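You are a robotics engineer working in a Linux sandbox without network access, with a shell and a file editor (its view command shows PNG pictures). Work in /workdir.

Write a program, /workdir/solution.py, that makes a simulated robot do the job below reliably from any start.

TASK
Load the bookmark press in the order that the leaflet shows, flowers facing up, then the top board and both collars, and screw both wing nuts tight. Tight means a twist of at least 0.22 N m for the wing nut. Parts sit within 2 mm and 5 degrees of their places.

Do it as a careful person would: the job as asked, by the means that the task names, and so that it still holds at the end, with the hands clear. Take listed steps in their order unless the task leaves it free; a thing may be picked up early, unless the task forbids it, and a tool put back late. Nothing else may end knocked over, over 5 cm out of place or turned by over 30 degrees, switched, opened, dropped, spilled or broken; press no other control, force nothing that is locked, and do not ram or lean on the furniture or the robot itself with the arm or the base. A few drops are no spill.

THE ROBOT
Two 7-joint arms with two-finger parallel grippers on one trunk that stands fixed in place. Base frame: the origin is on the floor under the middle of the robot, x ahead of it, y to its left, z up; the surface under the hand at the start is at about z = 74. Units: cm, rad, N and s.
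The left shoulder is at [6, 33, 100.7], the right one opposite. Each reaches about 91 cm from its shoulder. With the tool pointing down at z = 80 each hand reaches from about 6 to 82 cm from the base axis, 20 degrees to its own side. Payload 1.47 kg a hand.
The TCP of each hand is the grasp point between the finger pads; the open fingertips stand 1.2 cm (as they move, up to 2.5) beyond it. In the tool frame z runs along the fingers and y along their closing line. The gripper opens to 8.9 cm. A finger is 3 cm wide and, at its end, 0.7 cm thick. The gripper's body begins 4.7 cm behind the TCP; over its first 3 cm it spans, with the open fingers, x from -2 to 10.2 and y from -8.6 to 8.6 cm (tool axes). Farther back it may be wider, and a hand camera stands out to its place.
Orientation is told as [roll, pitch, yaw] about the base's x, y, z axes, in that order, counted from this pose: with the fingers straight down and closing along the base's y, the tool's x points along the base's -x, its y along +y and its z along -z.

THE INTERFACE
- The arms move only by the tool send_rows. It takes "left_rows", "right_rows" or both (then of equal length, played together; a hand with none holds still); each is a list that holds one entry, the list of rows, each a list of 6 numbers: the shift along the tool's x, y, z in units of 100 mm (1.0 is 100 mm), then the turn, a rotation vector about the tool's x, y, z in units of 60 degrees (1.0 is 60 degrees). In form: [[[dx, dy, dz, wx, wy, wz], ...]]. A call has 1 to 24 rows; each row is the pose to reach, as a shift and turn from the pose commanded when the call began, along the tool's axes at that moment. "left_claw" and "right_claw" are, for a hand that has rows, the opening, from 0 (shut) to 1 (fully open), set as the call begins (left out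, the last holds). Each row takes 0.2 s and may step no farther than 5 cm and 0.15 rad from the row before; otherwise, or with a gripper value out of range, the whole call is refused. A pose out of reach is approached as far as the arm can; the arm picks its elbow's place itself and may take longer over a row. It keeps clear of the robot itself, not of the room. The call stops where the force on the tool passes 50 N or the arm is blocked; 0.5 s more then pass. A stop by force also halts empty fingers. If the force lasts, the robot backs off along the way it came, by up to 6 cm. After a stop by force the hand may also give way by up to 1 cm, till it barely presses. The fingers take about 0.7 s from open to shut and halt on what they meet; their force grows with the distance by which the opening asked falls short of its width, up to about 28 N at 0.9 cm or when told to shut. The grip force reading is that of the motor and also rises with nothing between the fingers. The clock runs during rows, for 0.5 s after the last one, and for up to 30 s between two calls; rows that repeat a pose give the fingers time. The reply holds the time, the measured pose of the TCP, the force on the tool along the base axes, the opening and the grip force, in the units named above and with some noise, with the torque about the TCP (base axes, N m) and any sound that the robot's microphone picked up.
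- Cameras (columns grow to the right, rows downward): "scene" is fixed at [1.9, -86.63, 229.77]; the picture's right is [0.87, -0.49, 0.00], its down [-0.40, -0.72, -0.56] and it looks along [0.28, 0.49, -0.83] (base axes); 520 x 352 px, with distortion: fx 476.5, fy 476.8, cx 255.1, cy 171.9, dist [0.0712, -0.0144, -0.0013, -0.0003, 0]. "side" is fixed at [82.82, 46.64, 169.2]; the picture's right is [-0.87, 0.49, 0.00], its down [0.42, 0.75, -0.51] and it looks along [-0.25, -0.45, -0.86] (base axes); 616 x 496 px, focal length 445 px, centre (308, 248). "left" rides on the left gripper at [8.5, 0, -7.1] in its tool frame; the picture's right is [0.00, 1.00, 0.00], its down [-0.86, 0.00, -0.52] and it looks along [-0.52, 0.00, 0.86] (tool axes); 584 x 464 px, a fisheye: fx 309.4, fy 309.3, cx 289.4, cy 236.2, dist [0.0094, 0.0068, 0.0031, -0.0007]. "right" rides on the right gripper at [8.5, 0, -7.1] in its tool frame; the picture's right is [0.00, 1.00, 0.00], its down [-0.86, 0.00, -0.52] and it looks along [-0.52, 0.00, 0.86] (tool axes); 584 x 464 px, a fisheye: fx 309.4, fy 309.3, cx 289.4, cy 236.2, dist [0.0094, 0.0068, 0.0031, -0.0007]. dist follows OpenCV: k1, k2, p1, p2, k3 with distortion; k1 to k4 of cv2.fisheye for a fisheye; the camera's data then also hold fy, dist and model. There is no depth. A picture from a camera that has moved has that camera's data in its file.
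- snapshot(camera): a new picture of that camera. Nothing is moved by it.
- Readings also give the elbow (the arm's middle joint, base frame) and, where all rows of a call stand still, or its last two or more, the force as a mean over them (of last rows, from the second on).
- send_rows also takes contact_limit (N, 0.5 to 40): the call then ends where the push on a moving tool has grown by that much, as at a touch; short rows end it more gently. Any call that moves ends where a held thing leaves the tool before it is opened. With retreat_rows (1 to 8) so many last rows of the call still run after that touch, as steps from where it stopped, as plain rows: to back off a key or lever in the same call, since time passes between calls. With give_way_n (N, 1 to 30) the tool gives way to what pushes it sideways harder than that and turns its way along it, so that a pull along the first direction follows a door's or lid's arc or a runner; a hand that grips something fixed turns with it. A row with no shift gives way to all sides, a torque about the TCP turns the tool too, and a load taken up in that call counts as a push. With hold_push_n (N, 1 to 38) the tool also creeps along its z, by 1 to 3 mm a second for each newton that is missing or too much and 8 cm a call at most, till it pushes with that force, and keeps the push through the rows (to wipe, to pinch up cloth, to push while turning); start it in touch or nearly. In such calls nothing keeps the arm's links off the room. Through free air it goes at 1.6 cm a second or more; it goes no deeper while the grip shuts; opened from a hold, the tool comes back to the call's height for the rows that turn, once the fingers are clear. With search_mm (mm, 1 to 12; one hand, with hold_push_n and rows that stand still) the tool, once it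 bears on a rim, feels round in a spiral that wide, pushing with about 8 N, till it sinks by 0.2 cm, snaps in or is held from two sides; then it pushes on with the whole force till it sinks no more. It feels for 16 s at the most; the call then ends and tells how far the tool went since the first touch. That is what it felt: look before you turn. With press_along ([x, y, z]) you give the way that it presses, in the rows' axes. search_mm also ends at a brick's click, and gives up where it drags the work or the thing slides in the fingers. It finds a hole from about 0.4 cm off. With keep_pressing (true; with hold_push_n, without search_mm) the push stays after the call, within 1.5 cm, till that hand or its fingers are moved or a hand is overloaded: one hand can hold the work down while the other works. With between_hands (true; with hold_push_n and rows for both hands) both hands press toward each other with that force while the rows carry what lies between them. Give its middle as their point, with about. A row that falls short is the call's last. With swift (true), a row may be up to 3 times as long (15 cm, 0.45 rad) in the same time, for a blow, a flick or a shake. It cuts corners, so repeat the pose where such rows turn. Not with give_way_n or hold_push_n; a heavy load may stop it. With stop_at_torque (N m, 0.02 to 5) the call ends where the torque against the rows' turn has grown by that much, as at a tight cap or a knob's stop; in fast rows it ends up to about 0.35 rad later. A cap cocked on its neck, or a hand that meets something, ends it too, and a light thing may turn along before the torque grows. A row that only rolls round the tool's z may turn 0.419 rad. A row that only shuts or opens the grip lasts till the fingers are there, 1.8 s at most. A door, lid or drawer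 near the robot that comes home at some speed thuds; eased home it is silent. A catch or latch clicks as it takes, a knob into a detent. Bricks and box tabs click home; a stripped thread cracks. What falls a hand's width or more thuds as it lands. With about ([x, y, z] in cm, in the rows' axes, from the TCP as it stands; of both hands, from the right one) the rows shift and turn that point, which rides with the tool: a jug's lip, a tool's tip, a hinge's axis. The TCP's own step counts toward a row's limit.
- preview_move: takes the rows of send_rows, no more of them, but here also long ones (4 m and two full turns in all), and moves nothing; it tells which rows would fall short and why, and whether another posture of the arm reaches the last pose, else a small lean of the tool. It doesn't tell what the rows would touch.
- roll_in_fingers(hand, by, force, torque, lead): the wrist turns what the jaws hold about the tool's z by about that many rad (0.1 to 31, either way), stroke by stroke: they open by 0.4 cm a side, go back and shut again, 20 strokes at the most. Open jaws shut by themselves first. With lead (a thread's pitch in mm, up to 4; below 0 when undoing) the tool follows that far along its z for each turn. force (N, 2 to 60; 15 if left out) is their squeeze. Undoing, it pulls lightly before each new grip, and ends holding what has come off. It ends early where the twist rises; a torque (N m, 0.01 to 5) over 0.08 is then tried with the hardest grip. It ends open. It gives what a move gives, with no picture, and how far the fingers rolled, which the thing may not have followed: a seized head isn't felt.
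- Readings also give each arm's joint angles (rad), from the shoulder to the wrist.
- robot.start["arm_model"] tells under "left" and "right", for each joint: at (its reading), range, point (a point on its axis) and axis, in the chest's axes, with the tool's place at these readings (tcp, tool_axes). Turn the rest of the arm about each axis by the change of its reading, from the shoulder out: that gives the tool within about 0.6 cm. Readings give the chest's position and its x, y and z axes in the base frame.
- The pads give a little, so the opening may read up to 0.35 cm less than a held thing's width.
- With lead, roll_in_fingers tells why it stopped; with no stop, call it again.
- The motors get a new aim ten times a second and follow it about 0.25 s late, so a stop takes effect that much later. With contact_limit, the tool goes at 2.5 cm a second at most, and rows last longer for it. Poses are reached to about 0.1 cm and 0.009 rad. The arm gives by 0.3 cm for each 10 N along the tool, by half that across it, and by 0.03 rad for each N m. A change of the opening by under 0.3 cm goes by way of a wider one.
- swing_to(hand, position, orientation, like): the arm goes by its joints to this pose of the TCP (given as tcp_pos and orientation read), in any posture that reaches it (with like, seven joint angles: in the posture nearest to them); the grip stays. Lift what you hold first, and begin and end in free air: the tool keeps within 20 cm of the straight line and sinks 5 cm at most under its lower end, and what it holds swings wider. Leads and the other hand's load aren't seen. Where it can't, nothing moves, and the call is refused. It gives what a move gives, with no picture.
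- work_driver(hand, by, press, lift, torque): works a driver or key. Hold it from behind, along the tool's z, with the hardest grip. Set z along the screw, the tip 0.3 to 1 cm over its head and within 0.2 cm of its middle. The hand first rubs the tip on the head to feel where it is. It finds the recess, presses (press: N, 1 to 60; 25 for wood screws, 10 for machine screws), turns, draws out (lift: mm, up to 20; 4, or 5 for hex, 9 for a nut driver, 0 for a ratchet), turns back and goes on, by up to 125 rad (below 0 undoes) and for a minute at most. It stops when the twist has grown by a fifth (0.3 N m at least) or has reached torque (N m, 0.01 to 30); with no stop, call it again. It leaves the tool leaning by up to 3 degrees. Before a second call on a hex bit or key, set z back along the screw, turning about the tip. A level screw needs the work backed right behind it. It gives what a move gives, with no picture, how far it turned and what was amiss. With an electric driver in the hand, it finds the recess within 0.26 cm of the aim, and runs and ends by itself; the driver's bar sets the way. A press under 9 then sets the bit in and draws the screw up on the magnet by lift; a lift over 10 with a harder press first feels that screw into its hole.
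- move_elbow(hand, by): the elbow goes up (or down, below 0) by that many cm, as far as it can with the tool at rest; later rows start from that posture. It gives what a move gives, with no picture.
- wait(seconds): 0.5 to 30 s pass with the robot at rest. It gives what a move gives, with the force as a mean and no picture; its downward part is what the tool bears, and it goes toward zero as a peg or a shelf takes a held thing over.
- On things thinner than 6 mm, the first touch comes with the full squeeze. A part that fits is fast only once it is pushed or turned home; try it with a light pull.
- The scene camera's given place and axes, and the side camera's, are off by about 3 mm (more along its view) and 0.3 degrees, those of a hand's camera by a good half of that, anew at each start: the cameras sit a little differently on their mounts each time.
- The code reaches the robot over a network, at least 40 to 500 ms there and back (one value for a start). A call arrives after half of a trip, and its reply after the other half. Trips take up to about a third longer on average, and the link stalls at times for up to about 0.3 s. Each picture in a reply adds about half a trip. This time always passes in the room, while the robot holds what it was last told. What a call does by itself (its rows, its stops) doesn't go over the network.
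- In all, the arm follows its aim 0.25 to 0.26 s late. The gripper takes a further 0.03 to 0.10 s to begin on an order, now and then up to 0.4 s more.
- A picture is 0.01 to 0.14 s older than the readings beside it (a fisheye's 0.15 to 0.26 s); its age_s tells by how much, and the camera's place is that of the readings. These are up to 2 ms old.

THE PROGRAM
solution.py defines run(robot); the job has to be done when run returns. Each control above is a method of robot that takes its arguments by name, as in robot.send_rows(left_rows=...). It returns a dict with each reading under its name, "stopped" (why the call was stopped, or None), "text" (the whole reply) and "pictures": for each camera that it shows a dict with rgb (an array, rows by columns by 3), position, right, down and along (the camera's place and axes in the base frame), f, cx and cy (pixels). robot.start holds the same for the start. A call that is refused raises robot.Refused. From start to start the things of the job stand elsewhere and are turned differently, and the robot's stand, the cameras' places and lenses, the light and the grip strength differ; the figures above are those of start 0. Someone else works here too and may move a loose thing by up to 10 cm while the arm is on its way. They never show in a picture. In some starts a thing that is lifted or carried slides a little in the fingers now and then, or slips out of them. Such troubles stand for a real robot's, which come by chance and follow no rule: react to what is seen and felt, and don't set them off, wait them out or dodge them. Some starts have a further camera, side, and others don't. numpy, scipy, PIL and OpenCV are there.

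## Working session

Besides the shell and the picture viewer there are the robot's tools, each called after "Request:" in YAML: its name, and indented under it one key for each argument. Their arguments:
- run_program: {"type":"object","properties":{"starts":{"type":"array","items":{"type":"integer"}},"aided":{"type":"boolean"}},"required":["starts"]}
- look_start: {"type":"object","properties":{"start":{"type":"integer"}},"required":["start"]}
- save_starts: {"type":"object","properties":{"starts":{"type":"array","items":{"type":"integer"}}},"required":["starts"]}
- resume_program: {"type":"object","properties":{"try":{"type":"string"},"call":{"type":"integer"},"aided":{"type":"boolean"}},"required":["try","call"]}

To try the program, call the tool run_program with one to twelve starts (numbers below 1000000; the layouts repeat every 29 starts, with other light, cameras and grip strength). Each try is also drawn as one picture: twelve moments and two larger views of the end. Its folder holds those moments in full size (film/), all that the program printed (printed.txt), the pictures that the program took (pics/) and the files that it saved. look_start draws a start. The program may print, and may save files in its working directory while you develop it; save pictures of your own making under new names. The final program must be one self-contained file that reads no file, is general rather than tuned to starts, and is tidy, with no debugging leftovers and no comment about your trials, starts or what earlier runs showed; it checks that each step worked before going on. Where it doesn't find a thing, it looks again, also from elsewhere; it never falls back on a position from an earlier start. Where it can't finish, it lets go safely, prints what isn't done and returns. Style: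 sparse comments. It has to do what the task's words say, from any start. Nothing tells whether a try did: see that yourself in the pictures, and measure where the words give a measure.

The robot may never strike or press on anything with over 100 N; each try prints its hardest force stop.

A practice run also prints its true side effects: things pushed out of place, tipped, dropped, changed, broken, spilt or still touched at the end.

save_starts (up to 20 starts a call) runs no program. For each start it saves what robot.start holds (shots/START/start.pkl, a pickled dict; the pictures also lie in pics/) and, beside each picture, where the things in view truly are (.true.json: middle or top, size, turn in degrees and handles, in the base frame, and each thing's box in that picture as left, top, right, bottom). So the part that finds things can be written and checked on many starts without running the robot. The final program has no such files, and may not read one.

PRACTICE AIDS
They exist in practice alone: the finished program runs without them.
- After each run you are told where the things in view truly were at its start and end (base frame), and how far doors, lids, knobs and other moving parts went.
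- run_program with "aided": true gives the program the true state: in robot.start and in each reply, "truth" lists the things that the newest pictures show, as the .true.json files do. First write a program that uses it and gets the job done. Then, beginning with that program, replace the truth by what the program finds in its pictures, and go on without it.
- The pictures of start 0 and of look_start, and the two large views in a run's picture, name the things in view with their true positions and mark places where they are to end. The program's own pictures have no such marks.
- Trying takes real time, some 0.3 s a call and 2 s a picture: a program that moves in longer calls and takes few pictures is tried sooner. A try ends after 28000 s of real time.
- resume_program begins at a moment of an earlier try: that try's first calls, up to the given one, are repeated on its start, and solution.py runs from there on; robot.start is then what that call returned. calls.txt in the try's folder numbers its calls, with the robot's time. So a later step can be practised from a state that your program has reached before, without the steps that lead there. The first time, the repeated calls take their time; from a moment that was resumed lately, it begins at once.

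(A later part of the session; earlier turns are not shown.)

```bash
cd /workdir; sed -n 1,400p src/d_job.py
```

```text
# ---------------------------------------------------------------- the job


class Job:
    def __init__(self, robot):
        self.robot = robot
        self.arms = [Arm(robot, side) for side in ("left", "right")]
        self.active = self.arms[0]
        self.loose, self.rests, self.leaflet, self.base = [], [], None, None
        self.layers = []
        self.on_stud = {-1: [], 1: []}

    # ---- the table and what is on it

    @property
    def load(self):
        return sum(SIZE[kind][2] for kind in self.layers)

    @property
    def top(self):
        return TABLE + SIZE["base"][2] + self.load

    def lid(self):
        """The uppermost flat part of the press."""
        kind = (["base"] + self.layers)[-1]
        return Thing(kind, self.base.pose.raised_to(self.top - SIZE[kind][2]))

    def tip(self, end):
        return self.base.pose.at([end * STUD_X, 0, STUD_TOP])

    def cloud(self, without=None, press=True):
        """Points on everything that a hand could run into."""
        parts = [t.body() for t in self.loose if t is not without] + [np.zeros((0, 3))]
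        for rest in self.rests:
            parts.append(rest.pose.at(grid([-6.6, -5.8, 5.8, 6.6], np.linspace(-16.5, 16.5, 56), [RAIL_TOP])))
            parts.append(rest.pose.at(grid(np.linspace(-6, 6, 21), [-16.4, -15.8, -15.2, 15.2, 15.8, 16.4], [0.4])))
        if self.leaflet:
            face = grid(np.linspace(0, 1, 30), np.linspace(-21, 21, 43))
            parts.append(self.leaflet.at(np.c_[13.4 * face[:, 0], face[:, 1], 26.5 * face[:, 0]]))
            parts.append(self.leaflet.at(grid(np.linspace(0, 19.3, 30), [-21, 21], [0.4])))
        if self.base and press:
            if without is not self.base:
                parts.append(self.base.body() + [0, 0, self.load])
            for end, fitted in self.on_stud.items():
                radius, top = ((0.3, STUD_TOP), (1.0, STUD_TOP), (1.9, STUD_TOP + 2.1))[len(fitted)]
                parts += [self.base.pose.at(arc(end * STUD_X, z, radius, 12)[0]) for z in np.arange(top, 2, -0.7)]
        return np.concatenate(parts)

    def on_press(self, thing):
        if thing.small:
            return self.base.covers(thing.pose.p, 0.8)
        return norm(self.base.pose.local(thing.pose.p)[:2]) < 1.0 and thing.pose.p[2] < self.top + 0.5

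    def merge(self, sightings):
        """One part for each place at which some were seen, of the kind that most sightings give."""
        things = []
        for best in distinct(sightings):
            group = [s for s in sightings if same_place(s, best)]
            kind = max({s.kind for s in group}, key=lambda k: sum(s.score for s in group if s.kind == k))
            thing = max((s for s in group if s.kind == kind), key=lambda s: s.score)
            things.append(Thing(kind, thing.pose, sum(s.score for s in group if s.kind == kind)))
        return things

    def notice(self, found):
        """Takes sightings into the list of loose parts."""
        for thing in found:
            twins = [t for t in self.loose if same_place(t, thing) and (t.kind == thing.kind or t.small or coincide(t, thing))]
            mistaken = any(t.kind != thing.kind and t.score > thing.score for t in twins)
            if self.open_ground(thing) and not (mistaken or self.on_press(thing)):
                self.loose = [t for t in self.loose if t not in twins] + [thing]

    def forget(self, thing):
        self.loose = [t for t in self.loose if t is not thing]

    def parts(self, kind):
        return sorted((t for t in self.loose if t.kind == kind), key=lambda t: -t.score)

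    def open_ground(self, thing):
        if not thing.small:
            return True
        if self.leaflet and (abs(self.leaflet.local(thing.pose.p)[:2] - [20, 0]) < [20, 21.5]).all():
            return False
        return not any(t.covers(thing.pose.p, 0.5) for t in self.loose if not t.small)

    def lookouts(self, arm):
        return [pointing_down([x, y * arm.sign, 104], 0, lean)
                for x, y, lean in ((47, 36, 0.1), (66, 36, 0.45), (64, 9, 0.45), (47, 9, 0.1))]

    def survey(self):
        """Finds everything, and calibrates both hand cameras on the plates."""
        views, close, plates, bases = [], [], [], []
        for arm in self.arms:
            arm.swing_home()
        for arm in self.arms:
            for pose in self.lookouts(arm):
                self.travel(arm, pose)
                views.append(arm.look())
                plates += spot_plates(views[-1])
                bases += spot_press(views[-1])
            middle = min([t.pose.p for t in plates] or [pose.p], key=lambda p: norm(p[:2] - [52, 28 * arm.sign]))
            for twist, z in ((-2.1, 92), (0, 88), (2.1, 92)):
                self.travel(arm, pointing_down([*middle[:2], z], arm.bearing(middle) + twist))
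                close.append(arm.look())
                plates += spot_plates(close[-1])
        plates = self.merge(plates)
        bases = [b for b in self.merge(bases) if not any(same_place(b, t) for t in plates)]
        self.base = max(bases, key=lambda t: t.score, default=None)
        views, wide = views + close, views
        on_rails = [Thing(t.kind, level(*t.pose.p[:2], TABLE + RAIL_TOP, t.pose.yaw)) for t in plates
                    if t.kind != "board" and abs(t.pose.p[2] - TABLE - RAIL_TOP) < 0.7 and t.pose.tilt < 0.1]
        calibrate(views, on_rails + [self.base] * bool(self.base))
        self.loose = plates = [lay_flat(views, refine(views, t, LOOSE)) for t in plates]
        self.rests, self.leaflet = spot_rests(wide, plates), spot_leaflet(wide)
        if not self.base:
            self.find_base()
        small = [t for view in wide for t in spot_small(view) if self.open_ground(t) and not self.on_press(t)]
        self.loose += self.merge(small)
        debug_world(self)  #DBG

    def views_round(self, about):
        """Pictures of a place from three sides."""
        arm = min(self.arms, key=lambda a: norm(about - a.shoulder))
        for turn, height in ((0, 22), (1.2, 26), (-1.2, 26)):
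            for lean in np.arange(0, 0.9, 0.15):
                head = arm.bearing(about) + (0 if lean else turn)
                pose = pointing_down(np.r_[about[:2], TABLE + height] - 28 * lean * heading(head + turn / 3), head, lean)
                if arm.reaches(pose.p, pose.R) and clearance(pose, hand_boxes(FULL_OPENING), self.cloud()) > 2:
                    self.travel(arm, pose)
                    yield arm.look()
                    break

    def sweep(self, about=None):
        """Pictures of the table: first from round about a place, then of all of it."""
        if about is not None:
            yield from self.views_round(about)
        for shift in ([0, 0, 0], [-6, 7, -7]):
            for arm in sorted(self.arms, key=lambda a: a is not self.active):
                for pose in self.lookouts(arm):
                    self.travel(arm, pose.moved(vec(*shift) * [1, arm.sign, 1]))
                    yield arm.look()

    def spot_base(self, view):
        top = (self.lid().kind, self.lid().pose.p[2]) if self.base else ()
        found = [t for t in spot_press(view, *top) if not any(same_place(t, other) for other in self.loose)]
        if found:
            self.adopt_base(found[0].pose)
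        return bool(found)

    def find_base(self):
        for view in self.sweep(self.base and self.base.pose.p):
            if self.spot_base(view):
                return
        raise Trouble("the press base is nowhere to be seen")

    def adopt_base(self, pose):
        if self.base and pose.R[:, 0] @ self.base.pose.R[:, 0] < 0:
            pose = pose * level(0, 0, 0, np.pi)
        self.base = Thing("base", level(*pose.p[:2], TABLE, pose.yaw))

    def search(self, kind, about=None):
        """Looks about until one more part of that kind is known."""
        count, small = len(self.parts(kind)), kind in ("collar", "nut")
        if about is not None and not small:
            self.notice(spot_fallen(list(self.views_round(about)), kind, about))
        views = self.sweep(about if small else None)
        while len(self.parts(kind)) <= count and (view := next(views, None)):
            self.notice(spot_small(view) if small else spot_plates(view))
        debug("searched", kind, [(t.pose.p, t.pose.tilt, t.score) for t in self.parts(kind)])  #DBG
        if not self.parts(kind):
            raise Trouble(f"no {kind} is to be seen")

    # ---- getting about

    def route(self, arm, target):
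        """The corners of a way up, across and down, no higher than it takes to pass over everything."""
        start, cloud = arm.aim, self.cloud()
        boxes = hand_boxes(arm.opening if arm.held else FULL_OPENING, arm.held)
        best = (-1, None)
        for back, z in itertools.product((0, 10), min(start.p[2], target.p[2]) + np.arange(0, 20, 1.5)):
            ends = [pose.raised_to(max(z, pose.p[2])) for pose in (start, target)]
            if back:
                ends[1:1] = [end.moved(-back * heading(arm.bearing(end.p))) for end in ends]
            way = [pose for a, b in zip(ends, ends[1:]) for pose in [a] + arm.steps(a, b, 1.5)]
            gap = min(clearance(pose, boxes, cloud) for pose in way)
            gap = min(gap, min(pose.at(finger_corners(arm.opening))[:, 2].min() for pose in way) - TABLE)
            best = max(best, (gap, ends), key=lambda b: b[0])
            if gap > 1.1:
                break
        corners = [start]
        for corner in best[1]:
            if min(norm(corner.p - other.p) + turn_between(corner, other) for other in (corners[-1], target)) > 0.01:
                corners.append(corner)
        return corners[1:] + [target]

    def travel(self, arm, target):
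        """Sends the other arm home and brings this one to the target, an empty hand open. False if it falls short."""
        if self.active is not arm:
            self.travel(self.active, self.active.home)
        self.active = arm
        for again in (False, True):
            if again:
                arm.rise(3)
            if again or arm.elbow_sag > 0.7:
                arm.raise_elbow()
            if not arm.go(*self.route(arm, target), opening=None if arm.held else FULL_OPENING):
                return True
        return False

    def arrive(self, arm, target):
        if not self.travel(arm, target):
            arm.dead_ends.append(target)
            raise Unreached

    # ---- choosing a grip

    def can_be_at(self, arm, tool, rise, boxes, cloud, gap=0.25):
        way = [tool, tool.moved(rise * UP)]
        return all(arm.reaches(pose.p, pose.R) and clearance(pose, boxes, cloud) > gap for pose in way)

    def takes(self, thing, plain, hands=None):
        """The (arm, grip) pairs that get hold of the part where it lies, the best first."""
        ways, places, turns = grips(thing.kind)
        p, R = thing.pose.at(places), thing.pose.R @ turns
        options = []
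        for arm in hands or self.arms:
            usable = arm.reaches(p, R) & arm.reaches(p + 5 * UP, R)
            effort = 0.12 * abs(arm.twist(p, R)) + 0.015 * norm(p - arm.shoulder) + 0.3 * (arm is not self.active)
            options += [(ways[i].cost + effort[i], arm, ways[i]) for i in np.flatnonzero(usable) if ways[i].plain or not plain]
        cloud = self.cloud(thing)
        for _, arm, grip in sorted(options, key=lambda option: option[0]):
            tool = thing.pose * grip.pose
            if thing.pose.at(grip.feet)[:, 2].min() > TABLE and all(
                    self.can_be_at(arm, tool, 5, hand_boxes(opening), cloud, 0.2) for opening in (grip.opening, grip.width)):
                yield arm, grip

    def seats(self, kind, base=None):
        """The poses that the part may end in."""
        base = base or self.base.pose
        top = SIZE["base"][2] + self.load
        if kind not in ("collar", "nut"):
            return [base * level(0, 0, top, yaw) for yaw in (0, np.pi)]
        return [base * level(end * STUD_X, 0, top + (kind == "nut"), yaw) for end, fitted in self.on_stud.items()
                if len(fitted) == (kind == "nut") for yaw in np.arange(12) * np.pi / 6]

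    def seat_for(self, arm, kind, held, base=None):
        """The seat that this arm gets to best with the part as it is held, or None."""
        cloud, boxes = self.cloud(press=False), hand_boxes(FULL_OPENING)
        tools = [(seat, seat * held.inv()) for seat in self.seats(kind, base)]
        for seat, tool in sorted(tools, key=lambda t: abs(arm.twist(t[1].p, t[1].R)) + 0.05 * norm(t[1].p - arm.shoulder)):
            turns = [Pose(tool.p, rot(0, 0, a) @ tool.R) for a in ((-1.6, -0.8, 0, 0.8, 1.6) if kind == "nut" else (0,))]
            if all(self.can_be_at(arm, pose, TIP_Z + 1.5 - seat.p[2], boxes, cloud, 0.8) for pose in turns):
                return seat
        return None

    def straight_way(self, thing):
        """An arm and grip with which the part goes from where it lies onto the press."""
        return next(((arm, grip) for arm, grip in self.takes(thing, True)
                     if self.seat_for(arm, thing.kind, grip.pose.inv())), None)

    def free_places(self, arm):
        """The places at which the held part can be put down, the nearest first."""
        held, cloud, now = arm.held, self.cloud(), arm.pose * arm.held.pose
        places = [level(*spot) for spot in grid(np.arange(38, 74, 3), np.arange(-45, 46, 3), [TABLE], np.arange(12) * np.pi / 6)]
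        if not held.small:
            places += [rest.pose * level(0, y, RAIL_TOP, yaw) for rest in self.rests for y in SLOTS for yaw in (0, np.pi)]
        places.sort(key=lambda at: norm(at.p - now.p) + 4 * abs(wrap(at.yaw - now.yaw)) - 12 * (at.p[2] > TABLE))
        room, hand = [part_box(Thing(held.kind, Pose([0, 0, 0])))], hand_boxes(arm.opening + 1.5)
        for place in places:
            tool = place * held.pose.inv()
            near = min(norm((place.p - other.shoulder)[:2]) for other in self.arms) < 69
            if not (near and arm.reaches(tool.p, tool.R) and Thing(held.kind, place).body(9)[:, 0].min() > 35):
                continue
            lift, gap = (0.3, 0.15) if place.p[2] > TABLE else (0, 1.5)
            if clearance(place.moved(lift * UP), room, cloud) > gap and self.can_be_at(arm, tool.moved(0.3 * UP), 4, hand, cloud):
                yield place

    # ---- taking and putting down

    def recognise(self, arm, thing):
        """The part as the hand's camera shows it, if it is about where it was thought to be."""
        views, reaches = [arm.look()], (12, 9, 7, 5, 4, 3, 2, 2)
        if thing.small:
            found = [t for t in spot_small(views[0]) if t.kind == thing.kind and norm(t.pose.p - thing.pose.p) < 2]
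            return refine(views, found[0]) if found else None
        if thing is self.base:
            return self.base if self.sight_press(views[0]) else None
        seen = lay_flat(views, refine(views, thing, LOOSE, reaches))
        if seen.pose.tilt > 0.01 or not borne_out(views[0], seen):
            here, across = arm.aim, heading(seen.pose.yaw + np.pi / 2)
            self.travel(arm, here.moved(4 * UP + 5 * across * np.sign(across @ (arm.shoulder - here.p))))
            views.append(arm.look())
            self.arrive(arm, here)
            fits = [lay_flat(views, refine(views, guess, LOOSE, reaches)) for guess in (thing, seen)]
            seen = max(fits, key=lambda fit: sum(edge_share(view, fit) for view in views))
        debug_seen(views[0], thing, seen)  #DBG
        return seen if any(borne_out(view, seen) for view in views) else None

    def plate_in_hand(self, arm, view):
        """Measures how the held plate sits in the fingers. False if the picture doesn't show it there."""
        tries = grid([0, -1, 1, -2, 2], [0, -0.35, 0.35], [0, -0.12, 0.12, -0.3, 0.3])
        best, pivot = (0.0, None), Pose([0, 0, arm.held.pose.p[2]])
        for x, z, pitch in sorted(tries, key=lambda t: norm(t / [1, 0.35, 0.12])):
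            guess = view.tool * pivot * Pose([x, 0, z], rot(0, pitch, 0)) * pivot.inv() * arm.held.pose
            fit = refine([view], Thing(arm.held.kind, guess), vec(1.5, 0.1, 0.3, 0.002, 0.15, 0.02), (9, 7, 5, 4, 3, 2, 2))
            shares = list(support(view, fit).values()) or [0]
            best = max(best, (0.7 * np.mean(shares) + 0.3 * min(shares), fit), key=lambda b: b[0])
            if best[0] > 0.75:
                break
        if best[0] > 0.5:
            arm.held.pose = view.tool.inv() * best[1].pose
        debug_held(arm, view, best)  #DBG
        return best[0] > 0.5

    def small_in_hand(self, arm, view, first=False):
        """Measures where the held collar or nut sits. False if it has slid, for one picture can't tell which way."""
        guess = Thing(arm.held.kind, view.tool * arm.held.pose)
        fit = refine([view], guess, vec(0.3, 0.3, 0.005, 0.001, 0.001, 0.1), (6, 5, 4, 3, 2, 2))
        change = fit.pose.p - guess.pose.p
        steady = norm(change) < (0.35 if first else 0.16) and support(view, fit).get(0, 0) > 0.6
        debug("small", fit.kind, arm.held.pose.p, (view.tool.inv() * fit.pose).p, support(view, fit), steady)  #DBG
        if steady:
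            arm.held.pose = view.tool.inv() * fit.pose.moved(0 * change if first else -0.5 * change)
        else:  #DBG
            debug_draw(view, fit, "small")  #DBG
        return steady

    def in_hand(self, arm, view):
        seen = self.small_in_hand(arm, view) if arm.held.small else self.plate_in_hand(arm, view)
        if not seen:
            arm.check_hold()
        return seen

    def grasp(self, arm, grip, thing):
        """Looks at the part from above and shuts the fingers on it. False if it has to be planned anew."""
        before = thing.pose
        self.arrive(arm, (before * grip.pose).moved(5 * UP))
        seen = self.recognise(arm, thing)
        if not seen:
            self.forget(thing)
            raise Lost(before.p)
        yaw = before.yaw + (0 if thing.kind == "collar" else wrap(seen.pose.yaw - before.yaw, np.pi))
        thing.pose = seen.pose * level(0, 0, 0, yaw - seen.pose.yaw)
        change = before.inv() * thing.pose
        if norm(change.p) > 0.5 or norm(rotvec(change.R)) > (0.2 if thing.small else 0.05):
            return False
        tool = thing.pose * grip.pose
        arm.go(tool.moved((thing.size[2] + 1.2) * UP), opening=grip.opening, stride=1.5)
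        if not (arm.feel_to(tool) and arm.pose.p[2] > tool.p[2] + 0.25):
            arm.set_jaws(0)
            if 0.8 * grip.width - 0.3 < arm.opening < grip.width + (3 if grip.skew else 0.4):
                return True
            arm.set_jaws(grip.opening)
        arm.go(tool.moved(5 * UP))
        return False

    def lift(self, arm, thing):
        """Lifts the part that the fingers have just shut on; they have centred it, and turned a plate square to them."""
        held = arm.pose.inv() * thing.pose
        if not thing.small:
            bite, across = Pose([0, 0, held.p[2]]), held.R[:, 1] * np.sign(held.R[1, 1])
            held = bite * Pose([0, 0, 0], rot_onto(across, vec(0, 1, 0))) * bite.inv() * held
        held.p[1] = 0
        arm.held, arm.held_width = Thing(thing.kind, held), arm.opening
        self.forget(thing)
        if thing.small:
            self.small_in_hand(arm, arm.look(), first=True)
        on_studs = any(thing.covers(self.tip(end)) for end in (-1, 1))
        arm.rise(TIP_Z + 3 - thing.pose.p[2] if on_studs else 2.5, stride=1.0)
        if not thing.small:
            self.in_hand(arm, arm.look())

    def set_down(self, arm, place):
        self.arrive(arm, (place * arm.held.pose.inv()).moved(2 * UP))
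        if not arm.held.small:
            self.in_hand(arm, arm.look())
        tool = place * arm.held.pose.inv()
        arm.go(tool.moved(1.5 * UP))
        arm.feel_to(tool.moved(-0.1 * UP), limit=3)
        self.loose.append(Thing(arm.held.kind, place, 1.0))
        arm.let_go(arm.opening + 1.5)
        arm.rise(4, stride=2)

    def restage(self, arm):
        """Puts the held part down, if it can be at a place from which it goes straight onto the press."""
        handy = (place for place in itertools.islice(self.free_places(arm), 300) if self.straight_way(Thing(arm.held.kind, place)))
        place = next(handy, None) or next(self.free_places(arm), None)
        debug("restage", place and place.p)  #DBG
        if not place:
            raise Trouble(f"there is no room to put the {arm.held.kind} down")
        self.set_down(arm, place)

    def drag_clear(self, thing):
        """Draws a part that no grip gets into the open, with the shut fingertips pressing on it."""
        cloud, flat = self.cloud(thing), level(*thing.pose.p[:2], TABLE, thing.pose.yaw)
        room = [part_box(Thing(thing.kind, Pose([0, 0, 0])))]

        def overlap(shift):
            return Thing(thing.kind, flat.moved(shift)).covers(cloud).sum()

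        shifts = [far * heading(way) for far, way in grid([2, 3.5, 5, 7, 9, 12], np.arange(16) * np.pi / 8)]
```

```bash
cd /workdir; sed -n 400,742p src/d_job.py; cat dev/x_tight.py dev/x_drop.py dev/debug.py
```

```text
        shifts = [far * heading(way) for far, way in grid([2, 3.5, 5, 7, 9, 12], np.arange(16) * np.pi / 8)]
        shifts = (shift for shift in shifts if clearance(flat.moved(shift), room, cloud) > 1.8
                  and overlap(0 * shift) >= overlap(shift / 3) >= overlap(shift * 2 / 3))
        offsets = [0] if thing.small else [0, 3, -3, 6, -6]
        for shift in shifts:
            for x, turn, arm in itertools.product(offsets, np.arange(4) * np.pi / 2, self.arms):
                tool = pointing_down(thing.pose.at([x, 0, thing.size[2]]) + fingertip(0) * UP, flat.yaw + turn)
                last = tool.moved(shift).raised_to(TABLE + thing.size[2] + fingertip(0))
                if all(self.can_be_at(arm, pose, 5, hand_boxes(0), cloud) for pose in (tool, last)):
                    debug("drag", thing.kind, thing.pose.p, thing.pose.tilt, shift, x, turn, arm.side)  #DBG
                    self.arrive(arm, tool.moved(6 * UP))
                    arm.go(tool.moved(2 * UP), opening=0, stride=1)
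                    arm.feel_to(tool.moved(-1.5 * UP), limit=2)
                    arm.play([arm.aim.moved(t * shift) for t in np.linspace(-0.15, 1, 24).clip(0)], hold_push_n=5)
                    arm.rise(5, stride=1)
                    self.forget(thing)
                    raise Lost(flat.p + shift)

    def fetch(self, kind):
        """Ends with such a part in a hand that can fit it, after putting it down nearer if need be."""
        for _ in range(10):
            parts = self.parts(kind)[:2]
            if not parts:
                self.search(kind)
                continue
            plans = [(*way, t) for t in parts for way in [self.straight_way(t)] if way]
            straight = bool(plans)
            plans = plans or [(*way, t) for t in parts for way in itertools.islice(self.takes(t, False), 1)]
            plans.sort(key=lambda plan: plan[1].cost + 0.3 * (plan[0] is not self.active))
            if not plans or (plans[0][1].cost > 5 and abs(plans[0][2].pose.R[2, 1]) > 0.3):
                self.drag_clear(plans[0][2] if plans else parts[0])
            if not plans:
                raise Trouble(f"the {kind} lies where no grip gets it")
            arm, grip, thing = plans[0]
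            debug("fetch", kind, thing.pose.p, arm.side, straight, "cost", grip.cost, "skew", grip.skew, grip.pose.p)  #DBG
            if self.grasp(arm, grip, thing):
                self.lift(arm, thing)
                if straight:
                    return arm
                self.restage(arm)
        raise Trouble(f"the {kind} could not be gripped")

    # ---- the press

    def stud_reach(self, base):
        """The reach to spare for a hand upright over the farther stud."""
        tools = [pointing_down(base.at([end * STUD_X, 0, STUD_TOP + 4.3]), 0) for end in (-1, 1)]
        return min(max(arm.spare_reach(tool.p, tool.R) for arm in self.arms) for tool in tools)

    def draw_press_near(self):
        """Slides the press a little toward the robot if a stud is out of reach."""
        for _ in range(4):
            if self.stud_reach(self.base.pose) > 1.2:
                return
            cloud, start = self.cloud(press=False), self.base.pose
            goals = [level(*start.p + far * heading(way), start.yaw + turn) for far, way, turn in
                     grid([1, 2, 3, 4, 6, 9], np.arange(16) * np.pi / 8, np.linspace(-0.3, 0.3, 7))]
            goals.sort(key=lambda g: norm(g.p - start.p) + 8 * abs(wrap(g.yaw - start.yaw)))
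            goal = next((g for g in goals if self.stud_reach(g) > 2
                         and clearance(g, [part_box(Thing("base", Pose([0, 0, 0])))], cloud) > 0.5), None)
            way = goal and next(((arm, grip) for arm, grip in self.takes(self.base, False) if not grip.skew
                                 and self.can_be_at(arm, goal * grip.pose, 5, hand_boxes(FULL_OPENING), cloud)), None)
            if not way:
                break
            arm, grip = way
            debug("draw", start.p, start.yaw, goal.p, goal.yaw, arm.side, grip.cost, grip.pose.p)  #DBG
            if self.grasp(arm, grip, self.base):
                arm.go(goal * self.base.pose.inv() * arm.aim, stride=0.5)
                arm.set_jaws(FULL_OPENING)
                self.adopt_base(goal)
                arm.rise(8)
                self.locate_press(arm)
        raise Trouble("the studs are out of reach")

    def sight_tip(self, view, end):
        tip = spot_tip(view, self.tip(end))
        if tip is not None:
            self.base.pose = self.base.pose.moved(tip - self.tip(end))
        return tip is not None

    def sight_press(self, view):
        """Measures the press anew, first by its uppermost part and then by its studs. False if it isn't there."""
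        lid = refine([view], self.lid(), FLAT, (9, 7, 5, 4, 3, 2, 2))
        debug("lid", lid.kind, self.lid().pose.local(lid.pose.p), wrap(lid.pose.yaw - self.base.pose.yaw), support(view, lid), plate_kind(view, lid.pose, lid.size[2]))  #DBG
        if edge_share(view, lid) < 0.6 or not looks_like(view, lid):
            debug_draw(view, lid, "lid")  #DBG
            return False
        before = self.base.pose  #DBG
        ends = [[-STUD_X, 0, 0], [STUD_X, 0, 0]]
        if norm(lid.pose.at(ends) - self.lid().pose.at(ends)).max() > 0.25:
            self.adopt_base(lid.pose)
        near = np.sign(self.base.pose.local(view.camera.p)[0])
        if norm((view.camera.p - self.tip(near))[:2]) < 4:
            self.sight_tip(view, near)
        if not self.on_stud[-1] + self.on_stud[1]:
            studs = refine([view], Thing("studs", self.base.pose), vec(0.1, 0.1, 0.005, 0.001, 0.001, 0.01), (4, 3, 3, 2, 2))
            debug("studs", before.local(studs.pose.at(ends)) - ends, support(view, studs))  #DBG
            self.adopt_base(studs.pose)
        return True

    def overlook(self, arm, aside=0.0):
        """A picture along the press, with the camera over one of its studs or that far to the side."""
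        poses = []
        for back, side, turn in grid([0, 4, 8], [-aside, aside], [0, np.pi]):
            p = self.base.pose.at([0.3 * aside * np.cos(turn), side, STUD_TOP + 4.5 + 0.5 * aside])
            poses.append(pointing_down(p - back * heading(arm.bearing(p)), self.base.pose.yaw + turn))
        self.travel(arm, min(poses, key=lambda pose: 99 * (not arm.reaches(pose.p, pose.R))
                             + norm(pose.p - arm.aim.p) + 20 * turn_between(pose, arm.aim)))
        view = arm.look()
        if arm.held:
            view.hide(Thing(arm.held.kind, view.tool * arm.held.pose).body(9, 0.2))
        return view

    def locate_press(self, arm):
        """Looks at the press, past any part in the hand, and searches for it if it has been moved."""
        view = self.overlook(arm, 12.0 if arm.held and not arm.held.small else 0.0)
        if not (self.sight_press(view) or self.spot_base(view)):
            if arm.held:
                self.restage(arm)
            self.find_base()

    # ---- plates

    def stack(self, arm):
        """Slips the held plate over the studs and lets it go on the stack. False if it needs a new grip."""
        kind, located = arm.held.kind, False
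        for _ in range(6):
            seat = arm.held and self.seat_for(arm, kind, arm.held.pose)
            if not seat:
                break
            on_base, before = self.base.pose.inv() * seat, arm.held.pose
            self.arrive(arm, seat.raised_to(TIP_Z + 0.9) * before.inv())
            view = arm.look()
            if not self.in_hand(arm, view):
                break
            if norm(arm.held.pose.p - before.p) > 0.25 or turn_between(arm.held.pose, before) > 0.03:
                continue
            aligned = self.sight_tip(view, np.sign(self.base.pose.local(view.camera.p)[0])) or located
            if aligned and self.thread_on(arm, self.base.pose * on_base):
                arm.let_go(6.8)
                if not self.landed(arm, kind):
                    raise Lost(seat.p)
                return True
            self.locate_press(arm)
            located = True
        return False

    def thread_on(self, arm, seat):
        """Lowers the plate down the studs. False, with the plate clear of them, if it catches."""
        before = arm.held.pose
        over, entered = (seat.raised_to(TIP_Z + gap) * before.inv() for gap in (0.5, -1.5))
        if norm((over.p - arm.aim.p)[:2]) + 9 * turn_between(over, arm.aim) > 0.3:
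            arm.go(over.moved(0.3 * UP), stride=1)
        caught = arm.feel_to(over, entered, limit=2.5)
        self.in_hand(arm, arm.look())
        change = before.inv() * arm.held.pose
        if caught or norm(rotvec(change.R)) > 0.04 or abs(change.p[2]) > 0.5:
            debug("caught", (arm.pose * arm.held.pose).p[2] - TIP_Z, change.p, rotvec(change.R))  #DBG
            arm.go(over.moved(1.5 * UP), stride=1)
            return False
        lowest = min(arm.pose.at(finger_corners(arm.opening))[:, 2].min() - 0.1, (arm.pose * arm.held.pose).p[2])
        arm.feel_to(arm.aim.moved((seat.p[2] - lowest) * UP))
        return True

    def landed(self, arm, kind):
        """Whether such a plate is now seen on top of the stack."""
        self.layers.append(kind)
        if any(self.sight_press(self.overlook(arm, aside)) for aside in (0, 4)):
            return True
        self.layers.pop()
        return False

    # ---- collars and nuts

    def on_tip(self, arm, end, twist, held):
        """The upright tool's pose when the part that it holds at `held` rests on the stud's tip."""
        R = pointing_down(self.tip(end), arm.bearing(self.tip(end)) + twist).R
        return Pose(self.tip(end) - R @ held, R)

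    def look_at_stud(self, arm, end):
        tool = self.on_tip(arm, end, 0.0, vec(7.5, 0, 4.1))
        self.arrive(arm, tool)
        return arm.look()

    def touch_stud(self, arm, end, twist, depth):
        """Lowers the held part onto the stud, by `depth` at most. Gives the tool's pose at the tip, or None."""
        for _ in range(3):
            if not arm.held or not self.can_fit(arm, end):
                break
            view = self.look_at_stud(arm, end)
            if not self.in_hand(arm, view):
                break
            if not self.sight_tip(view, end):
                self.locate_press(arm)
                continue
            tool = self.on_tip(arm, end, twist, arm.held.pose.p)
            arm.go(tool.moved(1.3 * UP), tool.moved(0.5 * UP), stride=2)
            if not self.in_hand(arm, arm.look()):
                break
            tool = self.on_tip(arm, end, twist, arm.held.pose.p)
            arm.feel_to(tool.moved(0.3 * UP), tool.moved(-depth * UP), limit=3)
            debug("touch", arm.held.kind, arm.pose.p - tool.p)  #DBG
            if arm.pose.p[2] > tool.p[2] - 0.12:
                arm.wriggle()
                debug("wriggled", arm.pose.p - tool.p)  #DBG
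            return tool
        return None

    def can_fit(self, arm, end):
        tool = self.on_tip(arm, end, 0.0, vec(0, 0, 4))
        return arm.reaches(tool.p, tool.R, 0.3)

    def free_stud(self, arm):
        """The stud that the held part is to go on."""
        seat = self.seat_for(arm, arm.held.kind, arm.held.pose)
        return seat and int(np.sign(self.base.pose.local(seat.p)[0]))

    def stud_is_at(self, end, p):
        """The press slides with a part that is on its stud."""
        self.base.pose = self.base.pose.moved((p - self.tip(end)) * [1, 1, 0])

    def fit_collar(self, arm):
        end, depth = self.free_stud(arm), TIP_Z - self.top
        for _ in range(4):
            tool = end and self.touch_stud(arm, end, 0.0, depth + 0.1)
            if not tool:
                break
            if 0.3 < tool.p[2] - arm.pose.p[2] < depth - 0.2:
                arm.feel_to(arm.aim.raised_to(tool.p[2] - depth - 0.1), limit=3)
            if tool.p[2] - arm.pose.p[2] > depth - 0.6:
                self.stud_is_at(end, arm.pose.at(arm.held.pose.p))
                arm.let_go(4)
                if not self.collar_landed(arm, end):
                    raise Lost(self.tip(end))
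                return True
            arm.go(tool.moved(1.3 * UP), stride=1)
        return False

    def collar_landed(self, arm, end):
        """Whether a collar is now seen round the stud."""
        arm.go(arm.aim.raised_to(TIP_Z + 4.1))
        for _ in range(2):
            view = self.look_at_stud(arm, end)
            found = self.sight_tip(view, end)
            seat = self.base.pose * Pose([end * STUD_X, 0, self.top - TABLE])
            collar = refine([view], Thing("collar", seat), FLAT, (5, 4, 3, 2, 2))
            debug("collar landed", found, collar.pose.p - seat.p, support(view, collar))  #DBG
            if found and norm(collar.pose.p - seat.p) < 0.25 and support(view, collar).get(0, 0) > 0.6:
                self.on_stud[end].append("collar")
                return True
            debug_draw(view, collar, "collar")  #DBG
            self.locate_press(arm)
        return False

    def fit_nut(self, arm):
        """Starts the held nut on a stud, where it has caught when half a turn draws it down, and screws it tight."""
        end = self.free_stud(arm)
        for _ in range(4):
            tool = end and self.touch_stud(arm, end, np.pi / 2, 0.5)
            if not tool:
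                break
            arm.roll(np.pi, 0.14, hold_push_n=4, stop_at_torque=0.15)
            debug("nut sunk", arm.pose.p - tool.p)  #DBG
            if 0.13 < tool.p[2] - arm.pose.p[2] < 0.6:
                nut, arm.held = Thing("nut", arm.pose * arm.held.pose), None
                self.on_stud[end].append("nut")
                self.screw_down(arm, end, nut)
                return True
            arm.roll(-np.pi, 0.14)
            arm.go(tool.moved(1.3 * UP), stride=1)
        return False

    def take_wings(self, arm, end, nut):
        """Lets go of the nut, turns back if the wrist needs room, and shuts the fingers on the wings, just over the hub."""
        arm.go(arm.aim.raised_to(arm.pose.p[2]))
        arm.roll(-np.pi * (arm.twist(arm.aim.p, arm.aim.R) < -0.7), 0.41, pause=3, opening=7.0)
        view = arm.look()
        seen = refine([view], nut, vec(0.3, 0.3, 0.005, 0.001, 0.001, 0.3), (7, 6, 5, 4, 3, 2, 2))
        debug("nutfit", seen.pose.p, seen.pose.p - nut.pose.p, "dyaw", wrap(seen.pose.yaw - nut.pose.yaw, np.pi), support(view, seen))  #DBG
        debug_lid(self, view)  #DBG
        if support(view, seen).get(0, 0) > 0.6:
            nut.pose = seen.pose
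        self.stud_is_at(end, nut.pose.p)
        head = arm.aim.yaw + wrap(nut.pose.yaw - arm.aim.yaw, np.pi)
        arm.go(pointing_down(nut.pose.p + (HUB_TOP + fingertip(0.3) + 0.3) * UP, head))
        arm.set_jaws(0)
        if not 0.05 < arm.opening < 0.6:
            raise Trouble("a wing nut has not stayed on its stud")

    def screw_down(self, arm, end, nut):
        pass

    # ---- all of it

    def fell_into_place(self, kind, where):
        ends = [end for end in (-1, 1) if norm((where - self.tip(end))[:2]) < 1 and not self.on_stud[end]]
        if kind == "collar":
            return any(self.collar_landed(self.active, end) for end in ends)
        return kind != "nut" and norm((where - self.base.pose.p)[:2]) < 1 and self.landed(self.active, kind)

    def install(self, kind):
        fit = {"collar": self.fit_collar, "nut": self.fit_nut}.get(kind, self.stack)
        for _ in range(8):
            try:
                if self.active.held:
                    self.restage(self.active)
                self.draw_press_near()
                if fit(self.fetch(kind)):
                    debug("DONE", kind)  #DBG
                    return
            except Unreached:
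                debug("UNREACHED", kind)  #DBG
                continue
            except Lost as lost:
                debug("LOST", kind, lost.args[0])  #DBG
                if self.fell_into_place(kind, lost.args[0]):
                    return
                self.search(kind, lost.args[0])
        raise Trouble(f"the {kind} would not go on")

    def withdraw(self):
        """Puts down what is still held and takes the hand away."""
        arm = self.active
        with contextlib.suppress(Trouble, Lost, Unreached):
            if arm.held:
                self.restage(arm)
        if not arm.held:
            arm.set_jaws(max(arm.opening, 5.0))
            arm.rise(4)
        self.travel(arm, arm.home)


def run(robot):
    job = debug_start(Job(robot))
    steps = list(ORDER + ("collar", "collar", "nut", "nut"))
    try:
        job.survey()
        while steps:
            job.install(steps[0])
            steps.pop(0)
    except (Trouble, Unreached, robot.Refused) as trouble:
        print(f"Not done: {', '.join(steps)} ({trouble})")
    job.withdraw()
def screw_down(self, arm, end, nut):
    """experiment"""
    limit = (0.35, 0.5, 0.7, 1.0)[int(abs(self.robot.start['left_tcp_pos'][0]) * 100 + len(self.on_stud[-end])) % 4] if len(self.on_stud[-end]) == 2 else 0.35
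    debug('LIMIT', limit)
    def turned(a):
        t = (a - arm.pose.yaw + .3) % (2 * np.pi) - .3
        nut.pose = level(*nut.pose.p[:2], nut.pose.p[2] - PITCH * t / 2 / np.pi, arm.pose.yaw)
        return t
    def hub(): return arm.pose.p[2] - fingertip(arm.opening) - HUB_TOP
    for k in range(24):
        self.take_wings(arm, end, nut)
        if nut.pose.p[2] < self.top + 1.0 + 0.02: break
        a = arm.pose.yaw
        st = arm.roll(min(np.pi, arm.twist(arm.aim.p, arm.aim.R) + 2.4), 0.14, hold_push_n=8, stop_at_torque=0.08)
        debug('STROKE', k, 'turned', turned(a), 'z', nut.pose.p[2], 'by hand', hub(), st and 'STOP')
        if st: break
    total = 0; T = 0
    for k in range(90):
        if arm.twist(arm.aim.p, arm.aim.R) < -1.9:
            self.take_wings(arm, end, nut)
        a = arm.pose.yaw
        arm.roll(0.06 if T > 0.09 else 0.25, 0.03, 4 * (arm.reading('ft_force')[2] < 15), hold_push_n=25)
        arm.rest(); total += turned(a); T = arm.reading('wrist_torque')[2]
        debug('TIGHT', k, 'total', total, 'T', arm.reading('wrist_torque'), arm.reading('ft_force'), 'z', nut.pose.p[2], 'by hand', hub(), 'op', arm.opening)
        if T > 0.09: debug_lid(self, arm.look())
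        if T > limit: break
    arm.go(arm.aim.raised_to(arm.pose.p[2] + 0.05)); arm.set_jaws(7); arm.rise(4); self.locate_press(arm)
Job.screw_down = screw_down
_RNG = {}
def _start_no(job):
    import re
    m = re.search(r'start(\d+)', os.getcwd()); debug('cwd', os.getcwd())
    return int(m.group(1)) if m else int(abs(job.robot.start['left_tcp_pos'][0]) * 100)
def _truth(arm):
    for t in arm.reply.get('truth') or []:
        if any(k in t['name'] for k in ('nut', 'collar')): debug('   truth', t)
def _drop(job, arm, rng):
    kind = arm.held.kind
    if arm.held.small:
        seat = job.base.pose * level(rng.uniform(-8, 8), rng.choice([-1, 1]) * rng.uniform(5, 12), STUD_TOP + 1.3)
        p = np.r_[seat.p[:2], seat.p[2] + 2.7]; tool = pointing_down(p, arm.bearing(p) + rng.uniform(-1, 1), rng.uniform(0, .7), rng.uniform(-.5, .5))
    else:
        seat = job.seat_for(arm, kind, arm.held.pose)
        tool = (seat * level(rng.uniform(-5, 5), rng.uniform(-8, 8), 0, rng.uniform(-.6, .6))).raised_to(TIP_Z + 1.3) * arm.held.pose.inv()
    if not arm.reaches(tool.p, tool.R): return
    job.travel(arm, tool); where = (arm.pose * arm.held.pose).p; debug('INJECT', kind, where)
    arm.let_go(8.8); arm.set_jaws(0)
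    return where
_fetch = Job.fetch
def fetch(self, kind):
    arm = _fetch(self, kind); key = (len(self.layers), str(self.on_stud))
    if getattr(self, 'dropper', None) and key not in _RNG:
        _RNG[key] = 1
        where = _drop(self, arm, self.dropper)
        if where is not None: raise Lost(where)
    return arm
Job.fetch = fetch
_survey = Job.survey
def survey(self):
    n = _start_no(self); _survey(self)
    if n % 2: return
    rng = np.random.default_rng(n)
    for kind in ('nut', 'nut', 'collar'):
        try:
            arm = _fetch(self, kind); where = _drop(self, arm, rng)
            if where is None: self.restage(arm); continue
            for v in self.views_round(where): debug('DROPVIEW', kind)
            self.active.reply = self.robot.send_rows(**{self.active.side + '_rows': [[[0] * 6]]}); _truth(self.active)
        except Lost: pass
    self.dropper = rng
    global ORDER
Job.survey = survey


import pickle, os, traceback
np.set_printoptions(precision=3, suppress=True, linewidth=200)
_D = dict(calls=0, looks=[], f=None, job=None)
def debug(*a):
    if _D['f'] is None: _D['f'] = open('log.txt', 'w')
    def s(x):
        if isinstance(x, (float, np.floating)): return '%.3f' % x
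        if isinstance(x, dict): return '{' + ' '.join('%s:%s' % (k, s(v)) for k, v in x.items()) + '}'
        return str(x).replace('\n', '')
    print('[%d]' % _D['calls'], *map(s, a), file=_D['f'], flush=True)
def debug_move(arm, poses, o):
    r = arm.reply
    debug(' mv', arm.side[0], len(poses), arm.pose.p.round(2), 'err', (arm.pose.p - poses[-1].p).round(2), 'op %.2f' % arm.opening, 'F', arm.reading('ft_force'), 'Tz %.2f' % arm.reading('wrist_torque')[2], 'sag %.2f' % arm.elbow_sag, 'J7 %.2f' % arm.reading('joint angles')[6], {k: v for k, v in o.items()} or '', (r['stopped'] or '')[:90])
def debug_look(arm):
    _D['looks'].append((_D['calls'], arm.side, arm.pose.p, arm.pose.R, arm.opening, arm.fix.copy()))
    pickle.dump(_D['looks'], open('looks.pkl', 'wb'))
def debug_draw(v, t, name, load=0):
    P, e, _, _ = match_edges(v, t, 3); k = 2
    im = cv2.resize(v.rgb[..., ::-1].astype(np.uint8), None, fx=k, fy=k, interpolation=cv2.INTER_CUBIC)
    for u, x in zip(v.pixel(P), e): cv2.circle(im, tuple(int(a) for a in ((u + .5) * k - .5) * 8), 8, (0, 255, 0) if abs(x) < 1.1 else (0, 0, 255), -1, cv2.LINE_AA, 3)
    cv2.imwrite('d%03d_%s.jpg' % (_D['calls'], name), im)
def debug_held(arm, view, best):
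    h = arm.held.pose
    debug('held', arm.held.kind, 'q', best[0], h.p, 'rv', rotvec(h.R @ rot(np.pi, 0, 0) @ rot(0, 0, np.pi * (h.R[0, 0] < 0))), best[1] and support(view, best[1]))
    if best[1] and best[0] < .75: debug_draw(view, best[1], 'held')
def debug_seen(view, thing, seen):
    debug('seen', thing.kind, *((seen.pose.p, seen.pose.p - thing.pose.p, 'dyaw', wrap(seen.pose.yaw - thing.pose.yaw, np.pi), 'tilt', seen.pose.tilt, support(view, seen)) if seen else ('NOT',)))
    if not seen: debug_draw(view, thing, 'unseen')
def debug_world(job):
    for t in job.loose + job.rests + [job.base]: debug(' thing', t.kind, t.pose.p, 'yaw %.0f tilt %.1f' % (np.degrees(t.pose.yaw), np.degrees(t.pose.tilt)), t.score)
    debug('leaflet', job.leaflet and job.leaflet.p, 'fix', [a.fix for a in job.arms])
def debug_lid(job, view):
    lid = refine([view], job.lid(), FLAT, (12, 9, 7, 5, 4, 3, 2, 2)); debug('  lidyaw', np.degrees(lid.pose.yaw), lid.pose.p, support(view, lid))
class _Count:
    def __init__(s, r): s._r = r
    def __getattr__(s, k):
        a = getattr(s._r, k)
        if k in ('start', 'Refused'): return a
        def f(*p, **kw):
            r = a(*p, **kw); _D['calls'] += 1
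            t = r.get('text', '')
            for l in t.split('\n'):
                if any(w in l for w in ('sound', 'heard', 'thud', 'click', 'crack', 'short')): debug('TEXT', l[:250])
            return r
        return f
def debug_start(job):
    job.robot = _Count(job.robot)
    for a in job.arms: a.robot = job.robot
    return job
```

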